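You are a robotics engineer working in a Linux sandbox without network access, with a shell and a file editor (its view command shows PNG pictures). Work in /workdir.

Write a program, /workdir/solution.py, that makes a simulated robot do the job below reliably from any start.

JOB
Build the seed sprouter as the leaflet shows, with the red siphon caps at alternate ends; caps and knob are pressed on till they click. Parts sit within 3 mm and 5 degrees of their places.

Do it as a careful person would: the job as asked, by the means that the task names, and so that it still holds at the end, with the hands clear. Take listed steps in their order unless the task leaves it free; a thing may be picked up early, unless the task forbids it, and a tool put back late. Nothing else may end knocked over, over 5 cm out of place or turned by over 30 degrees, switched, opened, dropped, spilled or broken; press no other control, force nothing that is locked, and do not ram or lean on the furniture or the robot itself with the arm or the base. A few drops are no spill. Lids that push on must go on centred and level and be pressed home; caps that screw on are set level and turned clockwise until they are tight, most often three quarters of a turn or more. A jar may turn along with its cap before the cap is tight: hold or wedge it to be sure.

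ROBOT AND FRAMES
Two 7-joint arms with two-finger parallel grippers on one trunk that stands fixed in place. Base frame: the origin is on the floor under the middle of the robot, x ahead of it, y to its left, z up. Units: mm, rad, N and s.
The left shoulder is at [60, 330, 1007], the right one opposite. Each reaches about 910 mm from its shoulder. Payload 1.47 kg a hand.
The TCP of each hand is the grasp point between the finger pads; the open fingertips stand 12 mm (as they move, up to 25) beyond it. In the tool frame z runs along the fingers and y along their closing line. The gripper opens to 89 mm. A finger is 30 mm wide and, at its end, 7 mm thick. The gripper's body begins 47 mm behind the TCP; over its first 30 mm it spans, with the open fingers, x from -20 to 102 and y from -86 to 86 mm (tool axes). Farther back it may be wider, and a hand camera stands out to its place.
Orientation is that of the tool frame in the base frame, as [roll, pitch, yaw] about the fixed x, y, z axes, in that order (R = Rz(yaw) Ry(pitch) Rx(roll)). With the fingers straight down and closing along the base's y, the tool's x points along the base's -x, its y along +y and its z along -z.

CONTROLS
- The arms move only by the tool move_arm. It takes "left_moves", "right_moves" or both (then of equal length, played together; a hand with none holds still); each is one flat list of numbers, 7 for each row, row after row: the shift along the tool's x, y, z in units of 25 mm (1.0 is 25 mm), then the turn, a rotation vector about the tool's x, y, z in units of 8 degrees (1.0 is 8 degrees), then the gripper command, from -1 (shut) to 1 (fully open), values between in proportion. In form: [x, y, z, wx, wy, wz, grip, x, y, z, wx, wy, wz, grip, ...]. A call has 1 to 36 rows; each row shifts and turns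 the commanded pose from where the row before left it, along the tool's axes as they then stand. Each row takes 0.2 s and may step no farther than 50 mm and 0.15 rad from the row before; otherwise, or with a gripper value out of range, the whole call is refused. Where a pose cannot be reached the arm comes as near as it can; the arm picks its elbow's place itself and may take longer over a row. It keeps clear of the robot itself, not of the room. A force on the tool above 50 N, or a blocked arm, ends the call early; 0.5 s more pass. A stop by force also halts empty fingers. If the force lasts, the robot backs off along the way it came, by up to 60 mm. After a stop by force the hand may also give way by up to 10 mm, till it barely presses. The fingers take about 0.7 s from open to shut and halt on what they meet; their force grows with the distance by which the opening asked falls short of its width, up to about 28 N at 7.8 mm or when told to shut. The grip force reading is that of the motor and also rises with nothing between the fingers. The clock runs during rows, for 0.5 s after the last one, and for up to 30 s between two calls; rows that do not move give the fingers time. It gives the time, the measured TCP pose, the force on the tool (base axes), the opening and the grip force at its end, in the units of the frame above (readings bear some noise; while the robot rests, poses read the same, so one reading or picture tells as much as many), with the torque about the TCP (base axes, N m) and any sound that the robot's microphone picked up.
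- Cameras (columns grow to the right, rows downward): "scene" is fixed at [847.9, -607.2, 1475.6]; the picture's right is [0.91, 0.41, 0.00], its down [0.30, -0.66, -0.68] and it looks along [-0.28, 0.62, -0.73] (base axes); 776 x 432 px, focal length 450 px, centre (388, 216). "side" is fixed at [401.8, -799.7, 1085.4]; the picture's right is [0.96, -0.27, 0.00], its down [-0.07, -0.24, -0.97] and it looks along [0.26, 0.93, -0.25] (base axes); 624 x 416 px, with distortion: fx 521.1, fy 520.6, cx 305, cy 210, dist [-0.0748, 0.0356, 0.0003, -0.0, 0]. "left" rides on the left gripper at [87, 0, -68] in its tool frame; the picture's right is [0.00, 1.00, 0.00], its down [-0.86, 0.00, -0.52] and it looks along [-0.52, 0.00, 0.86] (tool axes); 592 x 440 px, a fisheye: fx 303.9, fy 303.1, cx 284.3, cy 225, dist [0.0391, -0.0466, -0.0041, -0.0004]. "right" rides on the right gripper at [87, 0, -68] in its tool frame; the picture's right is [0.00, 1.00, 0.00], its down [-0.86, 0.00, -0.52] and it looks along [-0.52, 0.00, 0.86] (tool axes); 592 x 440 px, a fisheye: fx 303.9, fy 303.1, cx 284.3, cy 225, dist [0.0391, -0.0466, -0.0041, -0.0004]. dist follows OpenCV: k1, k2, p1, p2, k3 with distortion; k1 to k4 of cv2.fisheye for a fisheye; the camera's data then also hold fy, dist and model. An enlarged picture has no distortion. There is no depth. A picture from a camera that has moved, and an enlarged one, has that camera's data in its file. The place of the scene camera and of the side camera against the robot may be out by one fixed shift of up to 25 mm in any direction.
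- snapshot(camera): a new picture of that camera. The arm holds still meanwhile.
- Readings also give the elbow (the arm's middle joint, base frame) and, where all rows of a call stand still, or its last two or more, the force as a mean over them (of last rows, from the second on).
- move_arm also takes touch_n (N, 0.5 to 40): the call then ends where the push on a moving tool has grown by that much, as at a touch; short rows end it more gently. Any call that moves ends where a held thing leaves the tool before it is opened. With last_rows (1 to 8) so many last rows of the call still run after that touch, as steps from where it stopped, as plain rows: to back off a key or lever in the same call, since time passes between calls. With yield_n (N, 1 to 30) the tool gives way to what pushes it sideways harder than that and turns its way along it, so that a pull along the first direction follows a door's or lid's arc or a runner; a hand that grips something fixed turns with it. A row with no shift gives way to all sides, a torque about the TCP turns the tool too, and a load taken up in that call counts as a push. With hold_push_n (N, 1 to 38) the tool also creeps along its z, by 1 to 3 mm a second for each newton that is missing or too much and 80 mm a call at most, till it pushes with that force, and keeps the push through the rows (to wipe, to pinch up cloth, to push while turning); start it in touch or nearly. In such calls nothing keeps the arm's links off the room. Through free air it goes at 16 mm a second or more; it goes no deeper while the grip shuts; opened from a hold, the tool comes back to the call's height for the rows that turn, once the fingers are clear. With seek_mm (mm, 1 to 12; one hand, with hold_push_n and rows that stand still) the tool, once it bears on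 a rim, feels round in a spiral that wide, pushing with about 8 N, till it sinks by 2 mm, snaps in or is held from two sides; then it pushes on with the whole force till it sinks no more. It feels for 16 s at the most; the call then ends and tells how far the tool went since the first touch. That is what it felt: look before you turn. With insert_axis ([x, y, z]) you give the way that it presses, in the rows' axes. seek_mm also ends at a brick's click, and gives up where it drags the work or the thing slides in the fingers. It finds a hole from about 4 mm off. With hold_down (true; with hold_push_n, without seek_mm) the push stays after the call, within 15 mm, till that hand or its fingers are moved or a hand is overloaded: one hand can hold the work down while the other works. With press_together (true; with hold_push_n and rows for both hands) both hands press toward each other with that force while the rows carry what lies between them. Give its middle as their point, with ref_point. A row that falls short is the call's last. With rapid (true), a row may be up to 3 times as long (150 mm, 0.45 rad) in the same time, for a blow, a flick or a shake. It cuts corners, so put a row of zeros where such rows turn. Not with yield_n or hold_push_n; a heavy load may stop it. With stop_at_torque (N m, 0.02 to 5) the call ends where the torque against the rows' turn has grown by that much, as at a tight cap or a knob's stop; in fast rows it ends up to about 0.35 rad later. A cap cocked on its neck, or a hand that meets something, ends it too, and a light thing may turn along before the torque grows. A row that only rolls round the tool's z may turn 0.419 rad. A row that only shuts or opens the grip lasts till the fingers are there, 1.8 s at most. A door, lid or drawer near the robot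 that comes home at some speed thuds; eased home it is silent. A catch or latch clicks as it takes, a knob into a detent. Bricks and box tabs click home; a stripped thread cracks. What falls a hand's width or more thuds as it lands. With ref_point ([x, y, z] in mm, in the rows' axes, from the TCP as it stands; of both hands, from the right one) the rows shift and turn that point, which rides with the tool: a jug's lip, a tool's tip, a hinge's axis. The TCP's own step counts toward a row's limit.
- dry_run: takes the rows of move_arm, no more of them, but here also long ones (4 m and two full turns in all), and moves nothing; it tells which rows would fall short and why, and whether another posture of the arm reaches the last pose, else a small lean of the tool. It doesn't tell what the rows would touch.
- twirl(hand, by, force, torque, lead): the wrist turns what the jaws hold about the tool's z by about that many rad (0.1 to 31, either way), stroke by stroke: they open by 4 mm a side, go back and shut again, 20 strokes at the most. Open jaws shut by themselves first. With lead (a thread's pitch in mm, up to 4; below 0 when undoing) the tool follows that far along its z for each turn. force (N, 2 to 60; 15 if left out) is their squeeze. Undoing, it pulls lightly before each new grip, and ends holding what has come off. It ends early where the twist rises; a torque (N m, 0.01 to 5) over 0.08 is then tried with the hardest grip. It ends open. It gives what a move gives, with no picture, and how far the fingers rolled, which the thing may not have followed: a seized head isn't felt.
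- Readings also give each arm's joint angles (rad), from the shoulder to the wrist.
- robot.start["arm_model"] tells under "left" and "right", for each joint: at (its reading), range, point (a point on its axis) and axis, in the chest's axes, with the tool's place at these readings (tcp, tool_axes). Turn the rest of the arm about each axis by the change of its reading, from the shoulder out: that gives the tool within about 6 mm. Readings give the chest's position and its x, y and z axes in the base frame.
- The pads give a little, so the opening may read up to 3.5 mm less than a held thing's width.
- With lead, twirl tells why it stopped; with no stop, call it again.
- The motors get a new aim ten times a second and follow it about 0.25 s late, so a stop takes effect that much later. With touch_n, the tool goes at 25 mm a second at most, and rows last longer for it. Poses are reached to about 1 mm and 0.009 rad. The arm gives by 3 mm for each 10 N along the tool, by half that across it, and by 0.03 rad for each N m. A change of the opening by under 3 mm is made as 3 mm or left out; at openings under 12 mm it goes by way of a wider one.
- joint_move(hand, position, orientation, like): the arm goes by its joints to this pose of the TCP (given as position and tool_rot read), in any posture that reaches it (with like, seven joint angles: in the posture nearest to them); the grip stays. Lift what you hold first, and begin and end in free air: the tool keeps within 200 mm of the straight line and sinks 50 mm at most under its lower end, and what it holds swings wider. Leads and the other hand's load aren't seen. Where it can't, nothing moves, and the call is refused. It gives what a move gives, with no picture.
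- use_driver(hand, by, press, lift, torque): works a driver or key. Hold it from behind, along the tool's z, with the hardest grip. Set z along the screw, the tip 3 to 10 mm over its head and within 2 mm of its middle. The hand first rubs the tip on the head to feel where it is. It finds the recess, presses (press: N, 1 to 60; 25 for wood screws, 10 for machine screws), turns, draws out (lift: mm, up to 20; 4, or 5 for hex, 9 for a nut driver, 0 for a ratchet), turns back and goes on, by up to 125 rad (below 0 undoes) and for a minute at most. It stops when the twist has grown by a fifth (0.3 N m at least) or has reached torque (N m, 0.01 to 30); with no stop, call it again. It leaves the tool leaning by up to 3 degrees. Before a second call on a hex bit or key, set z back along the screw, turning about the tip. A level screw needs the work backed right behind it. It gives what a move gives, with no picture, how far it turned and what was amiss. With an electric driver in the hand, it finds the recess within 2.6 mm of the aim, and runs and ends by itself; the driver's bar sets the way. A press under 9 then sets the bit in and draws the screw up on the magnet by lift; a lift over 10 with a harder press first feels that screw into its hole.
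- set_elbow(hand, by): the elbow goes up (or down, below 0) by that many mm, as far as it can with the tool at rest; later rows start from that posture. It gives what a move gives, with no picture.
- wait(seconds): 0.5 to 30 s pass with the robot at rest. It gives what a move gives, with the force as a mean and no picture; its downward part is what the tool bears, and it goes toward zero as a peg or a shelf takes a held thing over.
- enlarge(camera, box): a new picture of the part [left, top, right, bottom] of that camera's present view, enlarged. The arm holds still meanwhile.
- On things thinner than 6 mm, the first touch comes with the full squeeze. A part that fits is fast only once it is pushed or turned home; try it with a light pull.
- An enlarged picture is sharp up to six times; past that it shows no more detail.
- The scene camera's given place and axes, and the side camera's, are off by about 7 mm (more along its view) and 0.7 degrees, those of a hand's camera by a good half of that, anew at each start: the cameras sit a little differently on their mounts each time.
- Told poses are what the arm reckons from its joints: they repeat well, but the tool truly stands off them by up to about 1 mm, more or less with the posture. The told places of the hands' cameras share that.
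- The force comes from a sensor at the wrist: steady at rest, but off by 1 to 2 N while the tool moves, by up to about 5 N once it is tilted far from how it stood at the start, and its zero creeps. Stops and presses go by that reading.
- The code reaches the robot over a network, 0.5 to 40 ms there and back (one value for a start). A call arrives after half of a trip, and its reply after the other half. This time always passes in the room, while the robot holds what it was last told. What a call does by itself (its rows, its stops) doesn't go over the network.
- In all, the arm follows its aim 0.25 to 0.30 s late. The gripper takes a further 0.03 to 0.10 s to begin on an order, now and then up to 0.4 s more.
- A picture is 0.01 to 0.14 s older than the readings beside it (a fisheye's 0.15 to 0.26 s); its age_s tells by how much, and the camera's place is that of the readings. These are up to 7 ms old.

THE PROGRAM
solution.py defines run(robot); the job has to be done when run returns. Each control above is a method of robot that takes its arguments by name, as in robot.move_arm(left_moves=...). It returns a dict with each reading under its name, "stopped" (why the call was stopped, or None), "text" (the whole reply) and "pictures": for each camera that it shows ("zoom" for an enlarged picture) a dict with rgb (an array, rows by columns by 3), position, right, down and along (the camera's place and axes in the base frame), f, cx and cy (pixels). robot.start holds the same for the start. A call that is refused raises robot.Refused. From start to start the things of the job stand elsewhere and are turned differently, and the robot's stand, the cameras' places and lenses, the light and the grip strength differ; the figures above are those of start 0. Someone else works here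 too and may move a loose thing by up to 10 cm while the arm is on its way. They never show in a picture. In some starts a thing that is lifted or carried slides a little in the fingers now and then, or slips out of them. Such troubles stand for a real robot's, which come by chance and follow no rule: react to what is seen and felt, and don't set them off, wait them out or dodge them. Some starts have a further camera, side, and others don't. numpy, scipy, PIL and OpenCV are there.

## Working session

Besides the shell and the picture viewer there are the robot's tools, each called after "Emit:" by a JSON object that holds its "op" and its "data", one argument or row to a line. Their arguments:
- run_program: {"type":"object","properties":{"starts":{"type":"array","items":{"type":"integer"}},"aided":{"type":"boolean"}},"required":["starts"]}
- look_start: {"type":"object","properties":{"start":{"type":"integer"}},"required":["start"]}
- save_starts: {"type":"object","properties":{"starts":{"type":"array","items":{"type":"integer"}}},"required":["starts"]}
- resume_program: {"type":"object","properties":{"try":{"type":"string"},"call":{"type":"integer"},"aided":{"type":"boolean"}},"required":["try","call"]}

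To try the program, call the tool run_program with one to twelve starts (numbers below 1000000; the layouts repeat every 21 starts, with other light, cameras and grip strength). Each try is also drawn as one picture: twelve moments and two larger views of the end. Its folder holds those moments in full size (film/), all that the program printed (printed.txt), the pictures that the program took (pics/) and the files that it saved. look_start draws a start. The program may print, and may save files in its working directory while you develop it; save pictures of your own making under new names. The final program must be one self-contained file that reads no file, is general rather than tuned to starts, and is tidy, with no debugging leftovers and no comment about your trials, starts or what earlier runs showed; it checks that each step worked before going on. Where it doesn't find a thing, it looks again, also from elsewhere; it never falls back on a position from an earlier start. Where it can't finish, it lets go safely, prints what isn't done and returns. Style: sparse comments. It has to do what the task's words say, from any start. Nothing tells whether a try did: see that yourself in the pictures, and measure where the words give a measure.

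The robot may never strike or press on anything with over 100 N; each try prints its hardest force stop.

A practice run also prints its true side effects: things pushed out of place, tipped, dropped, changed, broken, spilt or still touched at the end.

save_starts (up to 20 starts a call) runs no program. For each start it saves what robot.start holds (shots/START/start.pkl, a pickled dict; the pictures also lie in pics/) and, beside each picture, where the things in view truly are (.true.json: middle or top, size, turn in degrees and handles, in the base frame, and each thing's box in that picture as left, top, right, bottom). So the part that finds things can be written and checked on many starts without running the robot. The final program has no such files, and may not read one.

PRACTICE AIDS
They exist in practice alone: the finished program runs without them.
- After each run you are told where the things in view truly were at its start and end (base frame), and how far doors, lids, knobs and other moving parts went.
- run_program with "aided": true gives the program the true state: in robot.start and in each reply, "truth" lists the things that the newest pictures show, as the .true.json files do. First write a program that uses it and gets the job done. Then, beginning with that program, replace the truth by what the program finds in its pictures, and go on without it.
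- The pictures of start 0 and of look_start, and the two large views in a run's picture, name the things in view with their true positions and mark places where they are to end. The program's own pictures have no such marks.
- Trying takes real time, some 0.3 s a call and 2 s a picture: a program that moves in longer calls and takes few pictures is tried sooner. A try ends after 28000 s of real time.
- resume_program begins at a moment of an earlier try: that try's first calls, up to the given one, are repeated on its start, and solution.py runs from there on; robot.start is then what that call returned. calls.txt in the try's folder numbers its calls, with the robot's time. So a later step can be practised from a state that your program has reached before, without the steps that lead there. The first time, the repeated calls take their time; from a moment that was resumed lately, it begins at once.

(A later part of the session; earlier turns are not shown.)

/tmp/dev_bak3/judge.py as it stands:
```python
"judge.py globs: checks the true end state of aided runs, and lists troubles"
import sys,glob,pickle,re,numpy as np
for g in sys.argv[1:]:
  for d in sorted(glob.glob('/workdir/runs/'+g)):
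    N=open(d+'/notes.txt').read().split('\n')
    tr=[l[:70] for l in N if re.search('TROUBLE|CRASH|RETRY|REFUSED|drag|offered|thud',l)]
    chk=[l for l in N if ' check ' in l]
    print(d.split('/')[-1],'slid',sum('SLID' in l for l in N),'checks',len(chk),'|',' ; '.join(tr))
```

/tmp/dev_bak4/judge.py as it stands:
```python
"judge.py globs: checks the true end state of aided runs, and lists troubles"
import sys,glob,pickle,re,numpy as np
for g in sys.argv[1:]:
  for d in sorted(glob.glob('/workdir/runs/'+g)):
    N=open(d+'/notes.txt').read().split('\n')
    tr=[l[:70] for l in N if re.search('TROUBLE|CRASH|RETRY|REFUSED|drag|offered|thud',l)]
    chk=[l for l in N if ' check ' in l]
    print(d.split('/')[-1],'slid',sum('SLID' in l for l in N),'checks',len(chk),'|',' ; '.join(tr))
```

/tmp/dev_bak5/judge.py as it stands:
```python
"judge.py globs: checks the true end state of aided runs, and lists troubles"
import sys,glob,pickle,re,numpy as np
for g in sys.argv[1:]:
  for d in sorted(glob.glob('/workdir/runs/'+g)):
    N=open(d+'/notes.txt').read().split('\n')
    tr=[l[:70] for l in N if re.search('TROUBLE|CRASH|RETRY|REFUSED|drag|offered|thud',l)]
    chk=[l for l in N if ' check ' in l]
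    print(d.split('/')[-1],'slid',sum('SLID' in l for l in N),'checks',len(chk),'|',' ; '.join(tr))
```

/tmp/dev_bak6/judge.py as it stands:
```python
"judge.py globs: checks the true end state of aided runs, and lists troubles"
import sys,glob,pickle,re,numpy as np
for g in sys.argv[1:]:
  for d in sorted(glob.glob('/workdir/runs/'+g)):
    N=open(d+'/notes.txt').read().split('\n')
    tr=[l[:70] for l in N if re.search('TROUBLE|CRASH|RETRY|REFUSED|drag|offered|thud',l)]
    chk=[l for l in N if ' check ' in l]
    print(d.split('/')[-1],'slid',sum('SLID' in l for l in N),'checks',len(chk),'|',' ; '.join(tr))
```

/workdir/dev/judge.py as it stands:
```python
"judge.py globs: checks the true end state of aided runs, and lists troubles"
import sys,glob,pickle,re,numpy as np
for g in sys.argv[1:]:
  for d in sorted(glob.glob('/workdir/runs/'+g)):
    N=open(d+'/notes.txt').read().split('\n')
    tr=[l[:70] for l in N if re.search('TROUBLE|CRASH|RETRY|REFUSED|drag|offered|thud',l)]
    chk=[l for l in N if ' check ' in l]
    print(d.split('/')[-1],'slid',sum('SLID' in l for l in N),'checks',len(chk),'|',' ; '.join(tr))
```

Emit:
{"op": "run_program", "data": {
  "starts": [155,156,157,158,159,160,161,162,163,164,165,166],
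  "aided": true
}}

```text
start 155: the program ran to its end; ended at 670 s after 390 calls; force stops 0; side effects: none; picture: runs/032_start155/film.png
truly, at the start (base frame, mm): drip basin middle [728.0, 76.0, 776.0], turned -90.0 degrees; seed tray middle [738.0, 244.0, 775.0], turned -90.0 degrees; divider middle [734.0, -194.0, 768.0], turned -90.0 degrees; seed tray middle [608.0, 243.0, 775.0], turned -90.0 degrees; divider middle [734.0, -239.0, 768.0], turned -90.0 degrees; seed tray middle [805.0, 435.0, 775.0], turned 135.0 degrees; divider middle [734.0, -284.0, 768.0], turned -90.0 degrees; water tank middle [589.0, 428.0, 775.0], turned 66.0 degrees; sprouter lid middle [733.0, -92.0, 765.0], turned -90.0 degrees; siphon cap middle [535.0, -40.0, 764.0], turned 67.0 degrees; siphon cap middle [634.0, -106.0, 764.0], turned -115.0 degrees; siphon cap middle [634.0, -203.0, 764.0], turned 64.0 degrees; lid knob middle [565.0, -251.0, 767.0], turned -58.0 degrees; checked napkin middle [720.0, -442.0, 761.0], its own corners [[727.0, -397.0, 741.0], [617.0, -420.0, 742.0], [745.0, -450.0, 780.0], [809.0, -496.0, 741.0]], 27% lying open; sprouter board middle [673.0, 75.0, 752.0], turned -90.0 degrees
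truly, at the end (base frame, mm): drip basin middle [580.0, 34.0, 776.0], turned -90.0 degrees; seed tray middle [579.0, 35.0, 843.0], turned 91.0 degrees; divider middle [580.0, 35.0, 809.0], turned -90.0 degrees; seed tray middle [579.0, 35.0, 810.0], turned -90.0 degrees; divider middle [579.0, 35.0, 842.0], turned -89.0 degrees; seed tray middle [579.0, 35.0, 876.0], turned -89.0 degrees; divider middle [580.0, 35.0, 875.0], turned -89.0 degrees; water tank middle [579.0, 34.0, 909.0], turned 91.0 degrees; sprouter lid middle [579.0, 34.0, 931.0], turned -89.0 degrees; lid knob middle [579.0, 34.0, 942.0], turned -28.0 degrees; door lever middle [389.0, 722.0, 1021.0], turned to -0.0 degrees (shut 0.0, open 40.0)
truly, parts that move: door lever turns from 0 (shut) to 40 (open) degrees: -0 at the start, -0 to -0 on the way, -0 at the end
calls 390 pictures 84 cpu 57

start 156: the program ran to its end; ended at 685 s after 393 calls; force stops 0; side effects: none; picture: runs/032_start156/film.png
truly, at the start (base frame, mm): drip basin middle [729.0, 120.0, 776.0], turned -90.0 degrees; seed tray middle [740.0, 288.0, 775.0], turned -90.0 degrees; divider middle [734.0, -150.0, 768.0], turned -90.0 degrees; seed tray middle [586.0, 274.0, 775.0], turned 160.0 degrees; divider middle [734.0, -195.0, 768.0], turned -90.0 degrees; seed tray middle [835.0, 478.0, 772.0], turned 76.0 degrees; divider middle [734.0, -240.0, 768.0], turned -90.0 degrees; water tank middle [666.0, 515.0, 775.0], turned -111.0 degrees; sprouter lid middle [734.0, -48.0, 765.0], turned -90.0 degrees; siphon cap middle [587.0, -14.0, 764.0], turned -168.0 degrees; siphon cap middle [561.0, -79.0, 764.0], turned -53.0 degrees; siphon cap middle [632.0, -110.0, 764.0], turned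 -21.0 degrees; lid knob middle [642.0, -161.0, 767.0], turned -74.0 degrees; sprouter board middle [674.0, 120.0, 752.0], turned -90.0 degrees
truly, at the end (base frame, mm): drip basin middle [579.0, 101.0, 776.0], turned -90.0 degrees; seed tray middle [578.0, 101.0, 843.0], turned -90.0 degrees; divider middle [579.0, 101.0, 809.0], turned -90.0 degrees; seed tray middle [578.0, 101.0, 810.0], turned 90.0 degrees; divider middle [579.0, 101.0, 842.0], turned -90.0 degrees; seed tray middle [578.0, 101.0, 876.0], turned 90.0 degrees; divider middle [579.0, 101.0, 875.0], turned -90.0 degrees; water tank middle [578.0, 100.0, 909.0], turned -90.0 degrees; sprouter lid middle [577.0, 100.0, 931.0], turned -90.0 degrees; siphon cap middle [578.0, 145.0, 805.0], turned 178.0 degrees; siphon cap middle [579.0, 57.0, 838.0], turned 6.0 degrees; siphon cap middle [578.0, 145.0, 871.0], turned -36.0 degrees; lid knob middle [577.0, 100.0, 942.0], turned -79.0 degrees; door lever middle [389.0, 772.0, 1021.0], turned to -0.0 degrees (shut 0.0, open 40.0)
truly, parts that move: door lever turns from 0 (shut) to 40 (open) degrees: -0 at the start, -0 to -0 on the way, -0 at the end
calls 393 pictures 84 cpu 56

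start 157: the program ran to its end; ended at 608 s after 358 calls; force stops 0; side effects: none; picture: runs/032_start157/film.png
truly, at the start (base frame, mm): drip basin middle [695.0, 29.0, 776.0], turned -179.0 degrees; seed tray middle [740.0, 188.0, 775.0], turned -90.0 degrees; divider middle [734.0, -250.0, 768.0], turned -90.0 degrees; seed tray middle [610.0, 188.0, 775.0], turned -90.0 degrees; divider middle [734.0, -295.0, 768.0], turned -90.0 degrees; seed tray middle [780.0, 367.0, 775.0], turned 138.0 degrees; divider middle [734.0, -340.0, 768.0], turned -90.0 degrees; water tank middle [592.0, 356.0, 775.0], turned 127.0 degrees; sprouter lid middle [734.0, -148.0, 765.0], turned -90.0 degrees; siphon cap middle [583.0, -14.0, 764.0], turned -160.0 degrees; siphon cap middle [620.0, -133.0, 764.0], turned 164.0 degrees; siphon cap middle [609.0, -227.0, 764.0], turned 44.0 degrees; lid knob middle [657.0, -386.0, 767.0], turned 130.0 degrees; sprouter board middle [674.0, 20.0, 752.0], turned -90.0 degrees
truly, at the end (base frame, mm): drip basin middle [581.0, 10.0, 776.0], turned -90.0 degrees; seed tray middle [581.0, 9.0, 843.0], turned 90.0 degrees; divider middle [581.0, 9.0, 809.0], turned -90.0 degrees; seed tray middle [581.0, 9.0, 810.0], turned -90.0 degrees; divider middle [581.0, 9.0, 842.0], turned -90.0 degrees; seed tray middle [581.0, 9.0, 876.0], turned -90.0 degrees; divider middle [581.0, 9.0, 875.0], turned -90.0 degrees; water tank middle [581.0, 8.0, 909.0], turned 90.0 degrees; sprouter lid middle [581.0, 9.0, 931.0], turned -90.0 degrees; siphon cap middle [581.0, -35.0, 871.0], turned -115.0 degrees; siphon cap middle [581.0, -35.0, 805.0], turned -150.0 degrees; siphon cap middle [581.0, 53.0, 838.0],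 turned 119.0 degrees; lid knob middle [581.0, 9.0, 942.0], turned 115.0 degrees; door lever middle [389.0, 672.0, 1021.0], turned to -0.0 degrees (shut 0.0, open 40.0); door middle [100.0, 672.0, 999.0], turned to 0.0 degrees (shut 0.0, open 100.0)
truly, parts that move: door turns from 0 (shut) to 100 (open) degrees: 0 at the start, 0 to 0 on the way, 0 at the end; door lever turns from 0 (shut) to 40 (open) degrees: -0 at the start, -0 to -0 on the way, -0 at the end
calls 358 pictures 80 cpu 56

start 158: the program ran to its end; ended at 652 s after 389 calls; force stops 0; side effects: none; picture: runs/032_start158/film.png
truly, at the start (base frame, mm): drip basin middle [649.0, 225.0, 776.0], turned 1.0 degrees; seed tray middle [740.0, 388.0, 775.0], turned -90.0 degrees; divider middle [734.0, -50.0, 768.0], turned -90.0 degrees; seed tray middle [577.0, 361.0, 775.0], turned 92.0 degrees; divider middle [734.0, -95.0, 768.0], turned -90.0 degrees; seed tray middle [808.0, 562.0, 775.0], turned -105.0 degrees; divider middle [734.0, -140.0, 768.0], turned -90.0 degrees; water tank middle [596.0, 574.0, 775.0], turned 151.0 degrees; sprouter lid middle [734.0, 52.0, 765.0], turned -90.0 degrees; siphon cap middle [555.0, 175.0, 764.0], turned -99.0 degrees; siphon cap middle [636.0, 28.0, 764.0], turned 90.0 degrees; siphon cap middle [569.0, 12.0, 764.0], turned 150.0 degrees; lid knob middle [568.0, -55.0, 767.0], turned 34.0 degrees; checked napkin middle [720.0, -292.0, 761.0], its own corners [[727.0, -247.0, 741.0], [617.0, -270.0, 742.0], [745.0, -300.0, 780.0], [809.0, -346.0, 741.0]], 27% lying open; sprouter board middle [674.0, 220.0, 752.0], turned -90.0 degrees
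truly, at the end (base frame, mm): drip basin middle [578.0, -102.0, 776.0], turned -90.0 degrees; seed tray middle [578.0, -101.0, 843.0], turned -90.0 degrees; divider middle [579.0, -101.0, 875.0], turned -90.0 degrees; seed tray middle [579.0, -102.0, 810.0], turned 90.0 degrees; divider middle [579.0, -102.0, 809.0], turned -90.0 degrees; seed tray middle [578.0, -101.0, 876.0], turned 90.0 degrees; divider middle [578.0, -101.0, 842.0], turned -90.0 degrees; water tank middle [578.0, -102.0, 909.0], turned 89.0 degrees; sprouter lid middle [578.0, -102.0, 931.0], turned -91.0 degrees; siphon cap middle [579.0, -57.0, 871.0], turned -104.0 degrees; siphon cap middle [578.0, -145.0, 838.0], turned 105.0 degrees; siphon cap middle [579.0, -58.0, 805.0], turned 165.0 degrees; lid knob middle [578.0, -102.0, 942.0], turned 4.0 degrees; sprouter board middle [674.0, 220.0, 752.0], turned -90.0 degrees
truly, parts that move: door lever turns from 0 (shut) to 40 (open) degrees: -0 at the start, -0 to -0 on the way, -0 at the end
calls 389 pictures 79 cpu 51

start 159: the program ran to its end; ended at 742 s after 431 calls; force stops 0; side effects: none; picture: runs/032_start159/film.png
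truly, at the start (base frame, mm): drip basin middle [727.0, 24.0, 776.0], turned -91.0 degrees; seed tray middle [740.0, 192.0, 775.0], turned -91.0 degrees; divider middle [730.0, -246.0, 768.0], turned -91.0 degrees; seed tray middle [610.0, 193.0, 775.0], turned -91.0 degrees; divider middle [729.0, -291.0, 768.0], turned -91.0 degrees; seed tray middle [777.0, 438.0, 774.0], turned -108.0 degrees; divider middle [729.0, -336.0, 768.0], turned -91.0 degrees; water tank middle [619.0, 399.0, 775.0], turned 73.0 degrees; sprouter lid middle [731.0, -144.0, 765.0], turned -91.0 degrees; siphon cap middle [581.0, -31.0, 764.0], turned 53.0 degrees; siphon cap middle [653.0, -147.0, 764.0], turned 165.0 degrees; siphon cap middle [544.0, -183.0, 764.0], turned -59.0 degrees; lid knob middle [627.0, -350.0, 767.0], turned 16.0 degrees; sprouter board middle [672.0, 25.0, 752.0], turned -91.0 degrees
truly, at the end (base frame, mm): drip basin middle [579.0, 7.0, 776.0], turned -91.0 degrees; seed tray middle [578.0, 7.0, 843.0], turned 90.0 degrees; divider middle [579.0, 7.0, 809.0], turned -90.0 degrees; seed tray middle [579.0, 7.0, 810.0], turned -90.0 degrees; divider middle [579.0, 7.0, 842.0], turned -90.0 degrees; seed tray middle [578.0, 6.0, 876.0], turned -90.0 degrees; divider middle [578.0, 7.0, 875.0], turned -90.0 degrees; water tank middle [577.0, 7.0, 909.0], turned 90.0 degrees; sprouter lid middle [578.0, 6.0, 931.0], turned -90.0 degrees; siphon cap middle [578.0, -38.0, 871.0], turned 98.0 degrees; siphon cap middle [578.0, -37.0, 805.0], turned -105.0 degrees; siphon cap middle [578.0, 51.0, 838.0], turned 1.0 degrees; lid knob middle [578.0, 6.0, 942.0], turned 52.0 degrees; door lever middle [389.0, 672.0, 1021.0], turned to -0.0 degrees (shut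 0.0, open 40.0); door middle [100.0, 672.0, 999.0], turned to 0.0 degrees (shut 0.0, open 100.0)
truly, parts that move: door lever turns from 0 (shut) to 40 (open) degrees: -0 at the start, -0 to -0 on the way, -0 at the end; door turns from 0 (shut) to 100 (open) degrees: 0 at the start, 0 to 0 on the way, 0 at the end
trouble: the right hand was stopped on its way
calls 431 pictures 94 cpu 57

start 160: the program ran to its end; ended at 672 s after 397 calls; force stops 0; side effects: none; picture: runs/032_start160/film.png
truly, at the start (base frame, mm): drip basin middle [699.0, 180.0, 776.0], turned -96.0 degrees; seed tray middle [740.0, 338.0, 775.0], turned -90.0 degrees; divider middle [734.0, -100.0, 768.0], turned -90.0 degrees; seed tray middle [610.0, 338.0, 775.0], turned -90.0 degrees; divider middle [734.0, -145.0, 768.0], turned -90.0 degrees; seed tray middle [761.0, 516.0, 775.0], turned -59.0 degrees; divider middle [734.0, -190.0, 768.0], turned -90.0 degrees; water tank middle [592.0, 539.0, 775.0], turned -162.0 degrees; sprouter lid middle [739.0, 36.0, 765.0], turned -174.0 degrees; siphon cap middle [565.0, 28.0, 764.0], turned 92.0 degrees; siphon cap middle [645.0, -24.0, 764.0], turned 1.0 degrees; siphon cap middle [555.0, -125.0, 764.0], turned -144.0 degrees; lid knob middle [598.0, -102.0, 767.0], turned -166.0 degrees; sprouter board middle [674.0, 170.0, 752.0], turned -90.0 degrees
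truly, at the end (base frame, mm): drip basin middle [580.0, 88.0, 776.0], turned -90.0 degrees; seed tray middle [580.0, 88.0, 843.0], turned 91.0 degrees; divider middle [581.0, 88.0, 809.0], turned -89.0 degrees; seed tray middle [580.0, 88.0, 810.0], turned -89.0 degrees; divider middle [581.0, 87.0, 842.0], turned -89.0 degrees; seed tray middle [580.0, 88.0, 876.0], turned -89.0 degrees; divider middle [580.0, 88.0, 875.0], turned -88.0 degrees; water tank middle [580.0, 87.0, 909.0], turned 92.0 degrees; sprouter lid middle [580.0, 88.0, 931.0], turned -89.0 degrees; siphon cap middle [581.0, 44.0, 871.0], turned 139.0 degrees; siphon cap middle [581.0, 44.0, 805.0], turned 108.0 degrees; siphon cap middle [579.0, 132.0, 838.0], turned 113.0 degrees; lid knob middle [580.0, 88.0, 942.0], turned -150.0 degrees
truly, parts that move: door lever turns from 0 (shut) to 40 (open) degrees: -0 at the start, -0 to -0 on the way, -0 at the end
calls 397 pictures 83 cpu 53

start 161: the program ran to its end; ended at 1009 s after 558 calls; force stops 0; side effects: none; picture: runs/032_start161/film.png
truly, at the start (base frame, mm): drip basin middle [593.0, 179.0, 776.0], turned 147.0 degrees; seed tray middle [740.0, 338.0, 775.0], turned -90.0 degrees; divider middle [734.0, -100.0, 768.0], turned -90.0 degrees; seed tray middle [610.0, 338.0, 775.0], turned -90.0 degrees; divider middle [734.0, -145.0, 768.0], turned -90.0 degrees; seed tray middle [761.0, 593.0, 773.0], turned 124.0 degrees; divider middle [734.0, -190.0, 768.0], turned -90.0 degrees; water tank middle [588.0, 514.0, 775.0], turned 78.0 degrees; sprouter lid middle [734.0, 2.0, 765.0], turned -90.0 degrees; siphon cap middle [546.0, 15.0, 764.0], turned -180.0 degrees; siphon cap middle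 [570.0, -29.0, 764.0], turned 147.0 degrees; siphon cap middle [611.0, -112.0, 764.0], turned -74.0 degrees; lid knob middle [741.0, -288.0, 751.0], turned 155.0 degrees
truly, at the end (base frame, mm): drip basin middle [579.0, 83.0, 776.0], turned 90.0 degrees; seed tray middle [579.0, 83.0, 843.0], turned 90.0 degrees; divider middle [579.0, 83.0, 809.0], turned -90.0 degrees; seed tray middle [579.0, 83.0, 810.0], turned -90.0 degrees; divider middle [578.0, 83.0, 842.0], turned -90.0 degrees; seed tray middle [579.0, 83.0, 876.0], turned -90.0 degrees; divider middle [579.0, 83.0, 875.0], turned -90.0 degrees; water tank middle [578.0, 82.0, 909.0], turned 90.0 degrees; sprouter lid middle [578.0, 81.0, 931.0], turned -90.0 degrees; siphon cap middle [579.0, 127.0, 838.0], turned 166.0 degrees; siphon cap middle [579.0, 39.0, 805.0], turned -70.0 degrees; siphon cap middle [579.0, 39.0, 871.0], turned -14.0 degrees; lid knob middle [742.0, -298.0, 751.0], turned 160.0 degrees
truly, parts that move: door lever turns from 0 (shut) to 40 (open) degrees: -0 at the start, -0 to -0 on the way, -0 at the end
trouble: the siphon cap is not where it was seen
trouble: the left hand was stopped on its way
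trouble: the fingers missed the knob
trouble: the knob is not where it was seen
trouble: the knob is not where it was seen
trouble: the knob is not where it was seen
trouble: the knob is not where it was seen
trouble: the knob is not where it was seen
trouble: the knob is not where it was seen
Stopped, as the knob is not where it was seen. Not fitted: knob.
calls 558 pictures 152 cpu 121

start 162: the program ran to its end; ended at 671 s after 396 calls; force stops 0; side effects: none; picture: runs/032_start162/film.png
truly, at the start (base frame, mm): drip basin middle [729.0, 220.0, 776.0], turned -90.0 degrees; seed tray middle [740.0, 388.0, 775.0], turned -90.0 degrees; divider middle [734.0, -50.0, 768.0], turned -90.0 degrees; seed tray middle [577.0, 211.0, 775.0], turned 6.0 degrees; divider middle [734.0, -95.0, 768.0], turned -90.0 degrees; seed tray middle [782.0, 540.0, 775.0], turned 175.0 degrees; divider middle [734.0, -140.0, 768.0], turned -90.0 degrees; water tank middle [594.0, 648.0, 772.0], turned -64.0 degrees; sprouter lid middle [734.0, 52.0, 765.0], turned -90.0 degrees; siphon cap middle [570.0, 96.0, 764.0], turned -173.0 degrees; siphon cap middle [583.0, 23.0, 764.0], turned 79.0 degrees; siphon cap middle [560.0, -38.0, 764.0], turned 93.0 degrees; lid knob middle [563.0, -174.0, 767.0], turned -28.0 degrees; checked napkin middle [720.0, -292.0, 761.0], its own corners [[727.0, -247.0, 741.0], [617.0, -270.0, 742.0], [745.0, -300.0, 780.0], [809.0, -346.0, 741.0]], 27% lying open; sprouter board middle [674.0, 220.0, 752.0], turned -90.0 degrees
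truly, at the end (base frame, mm): drip basin middle [579.0, -30.0, 776.0], turned -90.0 degrees; seed tray middle [579.0, -30.0, 843.0], turned 90.0 degrees; divider middle [580.0, -29.0, 809.0], turned -89.0 degrees; seed tray middle [579.0, -30.0, 810.0], turned -90.0 degrees; divider middle [579.0, -30.0, 842.0], turned -89.0 degrees; seed tray middle [579.0, -30.0, 876.0], turned -90.0 degrees; divider middle [579.0, -29.0, 875.0], turned -90.0 degrees; water tank middle [579.0, -30.0, 909.0], turned -90.0 degrees; sprouter lid middle [579.0, -29.0, 931.0], turned -90.0 degrees; siphon cap middle [579.0, -74.0, 805.0], turned -156.0 degrees; siphon cap middle [579.0, -74.0, 871.0], turned 36.0 degrees; siphon cap middle [578.0, 14.0, 838.0], turned 3.0 degrees; lid knob middle [579.0, -29.0, 942.0], turned 78.0 degrees; sprouter board middle [674.0, 220.0, 752.0], turned -90.0 degrees
truly, parts that move: door lever turns from 0 (shut) to 40 (open) degrees: -0 at the start, -0 to -0 on the way, -0 at the end
calls 396 pictures 86 cpu 50

start 163: the program ran to its end; ended at 1049 s after 502 calls; force stops 0; side effects: none; picture: runs/032_start163/film.png
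truly, at the start (base frame, mm): drip basin middle [675.0, 181.0, 776.0], turned 179.0 degrees; seed tray middle [740.0, 381.0, 775.0], turned -90.0 degrees; divider middle [735.0, -57.0, 768.0], turned -90.0 degrees; seed tray middle [610.0, 381.0, 775.0], turned -90.0 degrees; divider middle [735.0, -102.0, 768.0], turned -90.0 degrees; seed tray middle [795.0, 590.0, 775.0], turned 60.0 degrees; divider middle [736.0, -147.0, 768.0], turned -90.0 degrees; water tank middle [599.0, 637.0, 772.0], turned -170.0 degrees; sprouter lid middle [735.0, 45.0, 765.0], turned -90.0 degrees; siphon cap middle [550.0, 119.0, 764.0], turned -154.0 degrees; siphon cap middle [559.0, 40.0, 764.0], turned -60.0 degrees; siphon cap middle [637.0, -60.0, 764.0], turned 33.0 degrees; lid knob middle [666.0, -193.0, 767.0], turned -11.0 degrees; checked napkin middle [720.0, -292.0, 761.0], its own corners [[727.0, -247.0, 741.0], [617.0, -270.0, 742.0], [745.0, -300.0, 780.0], [809.0, -346.0, 741.0]], 27% lying open
truly, at the end (base frame, mm): drip basin middle [581.0, -27.0, 776.0], turned 90.0 degrees; seed tray middle [580.0, -27.0, 843.0], turned 90.0 degrees; divider middle [581.0, -27.0, 809.0], turned -90.0 degrees; seed tray middle [580.0, -27.0, 810.0], turned -90.0 degrees; divider middle [581.0, -27.0, 842.0], turned -90.0 degrees; seed tray middle [580.0, -28.0, 876.0], turned -90.0 degrees; divider middle [580.0, -27.0, 875.0], turned -90.0 degrees; water tank middle [599.0, 637.0, 772.0], turned -171.0 degrees; sprouter lid middle [735.0, 45.0, 765.0], turned -90.0 degrees; siphon cap middle [580.0, -71.0, 805.0], turned -108.0 degrees; siphon cap middle [580.0, 17.0, 838.0], turned -91.0 degrees; siphon cap middle [611.0, -6.0, 805.0], turned 63.0 degrees; lid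 knob middle [666.0, -193.0, 767.0], turned -11.0 degrees; sprouter board middle [675.0, 213.0, 752.0], turned -90.0 degrees; checked napkin middle [720.0, -292.0, 761.0], its own corners [[727.0, -247.0, 741.0], [617.0, -270.0, 742.0], [745.0, -300.0, 780.0], [809.0, -346.0, 741.0]], 27% lying open
truly, parts that move: door lever turns from 0 (shut) to 40 (open) degrees: -0 at the start, -0 to -0 on the way, -0 at the end
trouble: the left hand was stopped on its way
trouble: the left hand was stopped on its way
trouble: the left hand was stopped on its way
trouble: no siphon cap is in sight
trouble: no siphon cap is in sight
trouble: no siphon cap is in sight
trouble: no siphon cap is in sight
trouble: no siphon cap is in sight
trouble: no siphon cap is in sight
trouble: no siphon cap is in sight
Stopped, as no siphon cap is in sight. Not fitted: siphon cap, water tank, lid, knob.
calls 502 pictures 158 cpu 279

start 164: the program ran to its end; ended at 691 s after 397 calls; force stops 0; side effects: none; picture: runs/032_start164/film.png
truly, at the start (base frame, mm): drip basin middle [651.0, 130.0, 776.0], turned -7.0 degrees; seed tray middle [736.0, 283.0, 775.0], turned -90.0 degrees; divider middle [732.0, -155.0, 768.0], turned -90.0 degrees; seed tray middle [606.0, 283.0, 775.0], turned -90.0 degrees; divider middle [732.0, -200.0, 768.0], turned -90.0 degrees; seed tray middle [745.0, 544.0, 772.0], turned 104.0 degrees; divider middle [732.0, -245.0, 768.0], turned -90.0 degrees; water tank middle [589.0, 502.0, 775.0], turned 110.0 degrees; sprouter lid middle [760.0, -41.0, 765.0], turned -92.0 degrees; siphon cap middle [532.0, 19.0, 764.0], turned -27.0 degrees; siphon cap middle [627.0, -22.0, 764.0], turned 115.0 degrees; siphon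 cap middle [624.0, -138.0, 764.0], turned 137.0 degrees; lid knob middle [818.0, -286.0, 767.0], turned 38.0 degrees; sprouter board middle [670.0, 115.0, 752.0], turned -90.0 degrees
truly, at the end (base frame, mm): drip basin middle [622.0, 5.0, 776.0], turned -90.0 degrees; seed tray middle [622.0, 5.0, 843.0], turned 90.0 degrees; divider middle [622.0, 6.0, 809.0], turned -90.0 degrees; seed tray middle [622.0, 6.0, 810.0], turned -90.0 degrees; divider middle [622.0, 5.0, 842.0], turned -90.0 degrees; seed tray middle [622.0, 5.0, 876.0], turned -90.0 degrees; divider middle [622.0, 5.0, 875.0], turned -89.0 degrees; water tank middle [621.0, 5.0, 909.0], turned 90.0 degrees; sprouter lid middle [621.0, 6.0, 931.0], turned -90.0 degrees; siphon cap middle [622.0, -38.0, 805.0], turned 64.0 degrees; siphon cap middle [622.0, -39.0, 871.0], turned 177.0 degrees; siphon cap middle [622.0, 49.0, 838.0], turned -72.0 degrees; lid knob middle [621.0, 6.0, 942.0], turned 83.0 degrees; door lever middle [389.0, 772.0, 1021.0], turned to -0.0 degrees (shut 0.0, open 40.0)
truly, parts that move: door lever turns from 0 (shut) to 40 (open) degrees: -0 at the start, -0 to -0 on the way, -0 at the end
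calls 397 pictures 83 cpu 54

start 165: the program ran to its end; ended at 677 s after 397 calls; force stops 0; side effects: none; picture: runs/032_start165/film.png
truly, at the start (base frame, mm): drip basin middle [726.0, 157.0, 776.0], turned -90.0 degrees; seed tray middle [737.0, 325.0, 775.0], turned -90.0 degrees; divider middle [731.0, -113.0, 768.0], turned -90.0 degrees; seed tray middle [585.0, 280.0, 775.0], turned 21.0 degrees; divider middle [731.0, -158.0, 768.0], turned -90.0 degrees; seed tray middle [784.0, 481.0, 775.0], turned -165.0 degrees; divider middle [731.0, -203.0, 768.0], turned -90.0 degrees; water tank middle [587.0, 517.0, 775.0], turned -121.0 degrees; sprouter lid middle [731.0, -11.0, 765.0], turned -90.0 degrees; siphon cap middle [603.0, 3.0, 764.0], turned 159.0 degrees; siphon cap middle [588.0, -31.0, 764.0], turned 59.0 degrees; siphon cap middle [615.0, -127.0, 764.0], turned -160.0 degrees; lid knob middle [565.0, -187.0, 767.0], turned 149.0 degrees; sprouter board middle [671.0, 157.0, 752.0], turned -90.0 degrees
truly, at the end (base frame, mm): drip basin middle [577.0, 77.0, 776.0], turned -90.0 degrees; seed tray middle [576.0, 78.0, 843.0], turned 90.0 degrees; divider middle [577.0, 77.0, 809.0], turned -90.0 degrees; seed tray middle [576.0, 77.0, 810.0], turned -90.0 degrees; divider middle [576.0, 78.0, 842.0], turned -90.0 degrees; seed tray middle [576.0, 77.0, 876.0], turned -90.0 degrees; divider middle [576.0, 77.0, 875.0], turned -90.0 degrees; water tank middle [577.0, 77.0, 909.0], turned -90.0 degrees; sprouter lid middle [576.0, 77.0, 931.0], turned -90.0 degrees; siphon cap middle [576.0, 122.0, 838.0], turned 84.0 degrees; siphon cap middle [576.0, 33.0, 805.0], turned 44.0 degrees; siphon cap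 middle [576.0, 33.0, 871.0], turned -100.0 degrees; lid knob middle [576.0, 77.0, 942.0], turned 104.0 degrees; door lever middle [389.0, 772.0, 1021.0], turned to -0.0 degrees (shut 0.0, open 40.0)
truly, parts that move: door lever turns from 0 (shut) to 40 (open) degrees: -0 at the start, -0 to -0 on the way, -0 at the end
calls 397 pictures 83 cpu 52

start 166: the program ran to its end; ended at 810 s after 460 calls; force stops 0; side effects: none; picture: runs/032_start166/film.png
truly, at the start (base frame, mm): drip basin middle [726.0, 170.0, 776.0], turned -90.0 degrees; seed tray middle [736.0, 338.0, 775.0], turned -90.0 degrees; divider middle [732.0, -100.0, 768.0], turned -90.0 degrees; seed tray middle [577.0, 260.0, 775.0], turned 78.0 degrees; divider middle [732.0, -145.0, 768.0], turned -90.0 degrees; seed tray middle [769.0, 573.0, 775.0], turned 101.0 degrees; divider middle [732.0, -190.0, 768.0], turned -90.0 degrees; water tank middle [583.0, 495.0, 775.0], turned 94.0 degrees; sprouter lid middle [756.0, 3.0, 765.0], turned 83.0 degrees; siphon cap middle [588.0, 62.0, 764.0], turned -68.0 degrees; siphon cap middle [662.0, -28.0, 764.0], turned -141.0 degrees; siphon cap middle [564.0, -66.0, 764.0], turned 160.0 degrees; lid knob middle [707.0, -224.0, 767.0], turned -164.0 degrees; sprouter board middle [671.0, 170.0, 752.0], turned -90.0 degrees; checked napkin middle [720.0, -342.0, 761.0], its own corners [[727.0, -297.0, 741.0], [617.0, -320.0, 742.0], [745.0, -350.0, 780.0], [809.0, -396.0, 741.0]], 27% lying open
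truly, at the end (base frame, mm): drip basin middle [577.0, 70.0, 776.0], turned -90.0 degrees; seed tray middle [577.0, 70.0, 843.0], turned -89.0 degrees; divider middle [578.0, 71.0, 809.0], turned -89.0 degrees; seed tray middle [577.0, 71.0, 810.0], turned 90.0 degrees; divider middle [578.0, 70.0, 842.0], turned -89.0 degrees; seed tray middle [577.0, 70.0, 876.0], turned 91.0 degrees; divider middle [577.0, 71.0, 875.0], turned -89.0 degrees; water tank middle [577.0, 71.0, 909.0], turned 90.0 degrees; sprouter lid middle [576.0, 70.0, 931.0], turned 90.0 degrees; siphon cap middle [576.0, 114.0, 871.0], turned -158.0 degrees; siphon cap middle [577.0, 115.0, 805.0], turned 160.0 degrees; siphon cap middle [578.0, 26.0, 838.0], turned 161.0 degrees; lid knob middle [576.0, 70.0, 942.0], turned -44.0 degrees
truly, parts that move: door lever turns from 0 (shut) to 40 (open) degrees: -0 at the start, -0 to -0 on the way, -0 at the end
trouble: the siphon cap is not where it was seen
trouble: the left hand was stopped on its way
calls 460 pictures 102 cpu 103
```

```bash
cd /workdir; python3 dev/judge.py '032_*' | cut -c1-400; grep -n -v ' move ' runs/032_start163/notes.txt | cut -c1-230 | sed -n 1,90p
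```

```text
032_start155 slid 0 checks 12 | 
032_start156 slid 0 checks 12 | 
032_start157 slid 0 checks 12 | 
032_start158 slid 1 checks 12 | 
032_start159 slid 2 checks 12 | 346 TROUBLE the right hand was stopped on its way
032_start160 slid 0 checks 12 | 
032_start161 slid 0 checks 11 | 102 TROUBLE the siphon cap is not where it was seen ; 360 HEARD thud ; 360 TROUBLE the left hand was stopped on its way ; 435 TROUBLE the fingers missed the knob ; 455 TROUBLE the knob is not where it was seen ; 475 TROUBLE the knob is not where it was seen ; 495 TROUBLE the knob is not where it was seen ; 515 TROUBLE the knob is not where it was seen ; 535 TROUBLE 
032_start162 slid 3 checks 12 | 
032_start163 slid 0 checks 8 | 35 TROUBLE the left hand was stopped on its way ; 66 TROUBLE the left hand was stopped on its way ; 206 TROUBLE the left hand was stopped on its way ; 354 TROUBLE no siphon cap is in sight ; 379 TROUBLE no siphon cap is in sight ; 403 TROUBLE no siphon cap is in sight ; 427 TROUBLE no siphon cap is in sight ; 452 TROUBLE no siphon cap is in sight ; 476 TROUBLE no sip
032_start164 slid 0 checks 12 | 
032_start165 slid 0 checks 12 | 
032_start166 slid 1 checks 12 | 28 TROUBLE the siphon cap is not where it was seen ; 73 TROUBLE the left hand was stopped on its way ; 155 RETRY
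4:5 fingers left 0.86 [-2.4 3.3 2.3 -0.1 0.0 0.1]
7:10 fingers right 0.86 [-6.2 -3.7 9.7 -0.2 0.1 -0.1]
15:24 survey [675.2 213.4 738.3] ((knob [666.0 -194.0 756.0] 0.71) (seed tray [740.0 381.0 756.0] 0.61) (drip basin [674.0 181.0 756.0] 0.59) (seed tray [795.0 590.0 756.0] 0.58) (lid [735.0 45.0 757.0] 0.57) (seed tray [610.0 381
18:27 sides 1.11 [43.7 32.1] 21.58
19:27 refit siphon cap 0 0.70 33 [559.2 39.2 757.2] [0.1 -0.7 2.0 0.1 0.3 0.0] <0>
20:27 take siphon cap left 0.10 [559.2 39.2 785.4]
22:29 refit siphon cap 0 0.68 33 [559.2 39.1 757.1] [0.0 -0.1 -0.1 -0.0 -0.1 0.0] <1>
25:31 felt -1.06 756.00 [0.2 0.2 0.6]
26:31 refit siphon cap 0 0.65 33 [558.9 39.4 756.4] [-0.3 0.3 -0.7 -0.1 -0.1 0.0] <2>
29:33 gripped 15.60 [0.2 0.0 0.0] [0.1 0.1 0.2 0.1 0.0 -0.4]
32:35 TROUBLE the left hand was stopped on its way
35:38 unwind left [0.4 -0.6 0.2 -0.1 -0.0 0.2] [0.0 0.0 0.0 0.0 0.0 0.0 0.0] None
39:44 unwind right [0.4 -0.1 -0.1 0.0 0.0 0.1] [0.0 0.0 0.0 0.0 0.0 0.0 0.0] None
45:54 survey [675.2 213.4 738.3] ((knob [666.0 -194.0 756.0] 0.74) (drip basin [674.0 181.0 756.0] 0.61) (seed tray [740.0 381.0 755.0] 0.60) (seed tray [795.0 590.0 755.0] 0.57) (lid [734.0 45.0 757.0] 0.55) (seed tray [609.0 381
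48:57 sides 1.10 [40.8 32.9] 17.47
49:57 refit siphon cap 0 0.66 33 [637.6 -60.0 756.5] [0.8 0.6 0.4 -0.2 0.1 -0.0] <3>
50:57 take siphon cap left 8.07 [639.3 -61.6 786.4]
52:59 refit siphon cap 0 0.67 33 [637.2 -60.2 756.6] [-0.3 -0.2 0.1 0.2 -0.1 0.0] <4>
56:62 felt -0.36 756.19 [0.2 0.8 0.8]
57:62 refit siphon cap 0 0.68 33 [637.3 -60.3 756.7] [0.1 -0.1 0.1 0.0 0.0 0.0] <5>
60:64 gripped 16.10 [0.1 0.7 0.2] [0.4 0.1 -0.1 0.1 0.0 0.4]
63:66 TROUBLE the left hand was stopped on its way
66:69 unwind left [-0.1 -0.2 0.3 0.2 0.1 0.1] [0.0 0.0 0.0 0.0 0.0 0.0 0.0] None
80:93 survey [675.2 213.4 738.3] ((knob [665.0 -194.0 755.0] 0.74) (drip basin [674.0 181.0 756.0] 0.63) (seed tray [740.0 381.0 755.0] 0.62) (lid [734.0 45.0 757.0] 0.58) (seed tray [609.0 381.0 755.0] 0.57) (seed tray [795.0 590
83:96 refit drip basin 0 0.76 157 [674.2 181.2 756.3] [0.3 0.2 0.3 0.1 -0.1 -0.1] <6>
84:96 take drip basin left 0.09 [673.7 134.7 803.4]
87:99 refit drip basin 0 0.70 133 [674.6 181.1 756.3] [0.3 -0.1 0.0 0.0 0.2 -0.1] <7>
90:101 gripped 2.90 [0.1 -0.1 -0.3] [-0.4 -0.2 -0.6 -0.1 0.2 -0.0]
93:104 load drip basin 0.66 142.58 104 2.90 [0.3 -0.0 -0.0 -0.3 0.0 0.1] <8>
94:104 load drip basin 0.67 143.75 104 2.90 [0.3 0.0 -0.2 -0.4 -0.0 0.0] <9>
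96:105 put [580.4 -27.2 756.6] [-0.1 -0.1 0.2]
100:109 refit drip basin 0 0.73 157 [580.8 -27.1 756.5] [-0.1 0.4 -0.1 0.3 0.1 0.0] <10>
102:111 refit seed tray 0 0.74 160 [609.6 380.5 756.1] [-0.5 -0.4 0.8 -0.3 -0.3 -0.1] <11>
103:111 post -0.45
105:113 stack drip basin 0.71 171 [579.8 -27.6 756.1] [0.5 -1.0 -0.4 -0.2 -0.1 -0.0] <12>
106:113 take seed tray left 0.12 [609.7 447.1 802.3]
109:116 refit seed tray 0 0.59 162 [610.0 380.7 755.9] [-0.1 0.5 -0.3 0.3 -0.2 0.1] <13>
113:119 gripped 2.90 [0.0 0.0 0.0] [0.2 0.2 -0.5 -0.1 0.2 -0.1]
116:122 load seed tray 0.59 147.51 122 2.90 [0.1 0.1 0.0 0.1 0.1 0.1] <14>
117:122 load seed tray 0.59 148.16 123 2.90 [-0.2 0.2 0.6 -0.2 0.1 -0.0] <15>
122:126 touch seed tray [0.6 0.0 -0.8] [0.1 0.3 0.1]
123:126 pressed seed tray True [0.6 0.0 -0.8] [0.1 0.3 0.1]
124:126 plumb [-0.0 -0.0]
131:133 check seed tray 0.69 163 [0.0 -0.5 0.0 -0.2 -0.0 -0.0] <16>
135:137 refit divider 0 0.72 61 [735.3 -56.6 755.7] [0.5 -0.3 -0.2 0.0 -0.5 -0.1] <17>
136:137 take divider right 8.29 [731.6 -56.4 794.1]
139:140 refit divider 0 0.77 61 [735.0 -56.8 755.3] [-0.2 0.3 -0.4 -0.1 0.0 0.0] <18>
145:145 gripped 2.90 [0.0 0.5 0.5] [0.7 0.3 -0.4 0.0 0.1 0.2]
148:148 stack seed tray 0.75 147 [580.2 -27.9 791.3] [0.3 0.4 0.2 0.2 -0.1 0.1] <19>
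149:149 load divider 0.58 45.14 38 2.90 [-0.2 -0.1 -0.2 -0.5 0.2 -0.1] <20>
150:149 load divider 0.60 47.40 38 2.90 [0.1 -0.0 -0.7 -0.4 0.4 -0.1] <21>
155:153 touch divider [0.3 0.9 -1.9] [-0.5 0.1 1.4]
156:153 pressed divider True [0.3 0.9 -1.9] [-0.5 0.1 1.4]
160:157 check divider 0.50 53 [0.8 0.9 -0.4 -0.1 -0.1 -0.1] <22>
162:159 sides 1.32 [48.3 30.1] 20.83
163:159 refit siphon cap 0 0.74 33 [550.3 119.6 756.7] [0.9 0.7 1.0 -0.0 0.1 0.0] <23>
164:159 take siphon cap right 0.14 [550.3 119.6 784.9]
166:161 refit siphon cap 0 0.73 33 [550.4 118.9 756.7] [0.1 -0.6 0.1 -0.0 -0.1 -0.0] <24>
170:164 felt -0.97 755.77 [-0.3 0.1 0.8]
171:164 refit siphon cap 0 0.71 33 [550.1 118.7 756.1] [-0.3 -0.3 -0.6 0.1 -0.0 -0.0] <25>
174:166 gripped 15.60 [0.1 0.6 -0.1] [0.3 -0.2 -0.0 0.1 0.1 -0.3]
177:169 stack seed tray 0.69 160 [579.8 -26.0 791.1] [-1.9 -0.4 -0.2 -0.1 0.4 0.2] <26>
178:170 load siphon cap 0.51 27.82 33 15.60 [0.0 -0.0 -0.2 0.0 0.1 0.1] <27>
179:170 load siphon cap 0.53 28.73 33 15.60 [0.4 -0.0 -0.6 -0.1 0.0 0.1] <28>
187:177 touch siphon cap [0.4 0.1 6.2] [-0.5 0.2 0.6]
197:187 HEARD snap
200:188 pressed siphon cap True [0.3 0.0 -2.9] [-0.2 -0.1 0.8]
204:192 check siphon cap 0.46 33 [1.1 -0.1 0.0 0.0 0.1 -0.0] <29>
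206:194 unwind right [0.2 -0.3 -0.2 0.1 0.2 -0.0] [0.0 0.0 0.0 0.0 0.0 0.0 0.0] None
208:196 refit seed tray 0 0.68 155 [740.2 381.3 756.2] [0.0 -0.7 0.7 -0.2 -0.2 -0.0] <30>
209:196 post -0.60
211:198 stack seed tray 0.72 153 [580.6 -25.9 791.4] [-0.2 0.8 0.3 0.1 0.1 -0.2] <31>
212:198 take seed tray left 0.11 [693.8 351.2 802.4]
215:201 refit seed tray 0 0.68 149 [739.9 381.0 756.0] [0.3 -0.4 -0.2 -0.1 -0.0 -0.0] <32>
219:204 gripped 2.90 [0.7 0.0 -0.1] [-0.3 -0.0 0.0 -0.1 0.1 -0.2]
222:206 TROUBLE the left hand was stopped on its way
225:209 unwind left [0.1 0.2 0.4 0.1 -0.0 -0.1] [0.0 0.0 0.0 0.0 0.0 0.0 0.0] None
234:224 find_stack 0.54 [580.6 -26.1 789.7]
235:224 fallen ((0.48 [580.7 -26.0 789.4]))
241:233 find_stack 0.54 [580.2 -26.0 790.1]
242:233 fallen ((0.53 [580.3 -26.1 790.0]))
243:233 survey [675.2 213.4 740.5] ((knob [665.0 -194.0 755.0] 0.72) (seed tray [727.0 255.0 755.0] 0.58) (lid [735.0 45.0 757.0] 0.57) (seed tray [795.0 590.0 755.0] 0.57) (water tank [598.0 632.0 753.0] 0.49) (siphon cap [565.0 
246:236 refit seed tray 0 0.78 155 [728.3 254.8 756.3] [0.5 -0.8 1.6 -0.5 -0.6 0.1] <33>
247:236 post -0.92
249:238 stack seed tray 0.72 158 [580.7 -26.1 791.1] [0.1 0.5 -0.3 0.1 0.0 0.0] <34>
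250:238 take seed tray left 0.11 [674.3 267.3 802.4]
253:241 refit seed tray 0 0.70 149 [727.6 254.5 756.0] [0.7 -0.3 -0.3 -0.2 -0.0 0.0] <35>
257:244 gripped 2.90 [0.5 -0.2 0.0] [-0.1 -0.1 -0.2 0.1 0.2 0.0]
260:247 load seed tray 0.59 135.27 111 2.90 [0.1 -0.1 -0.2 0.2 -0.2 0.1] <36>
261:247 load seed tray 0.57 127.24 110 2.90 [-1.8 -0.1 -1.3 0.9 -0.1 -0.0] <37>
```

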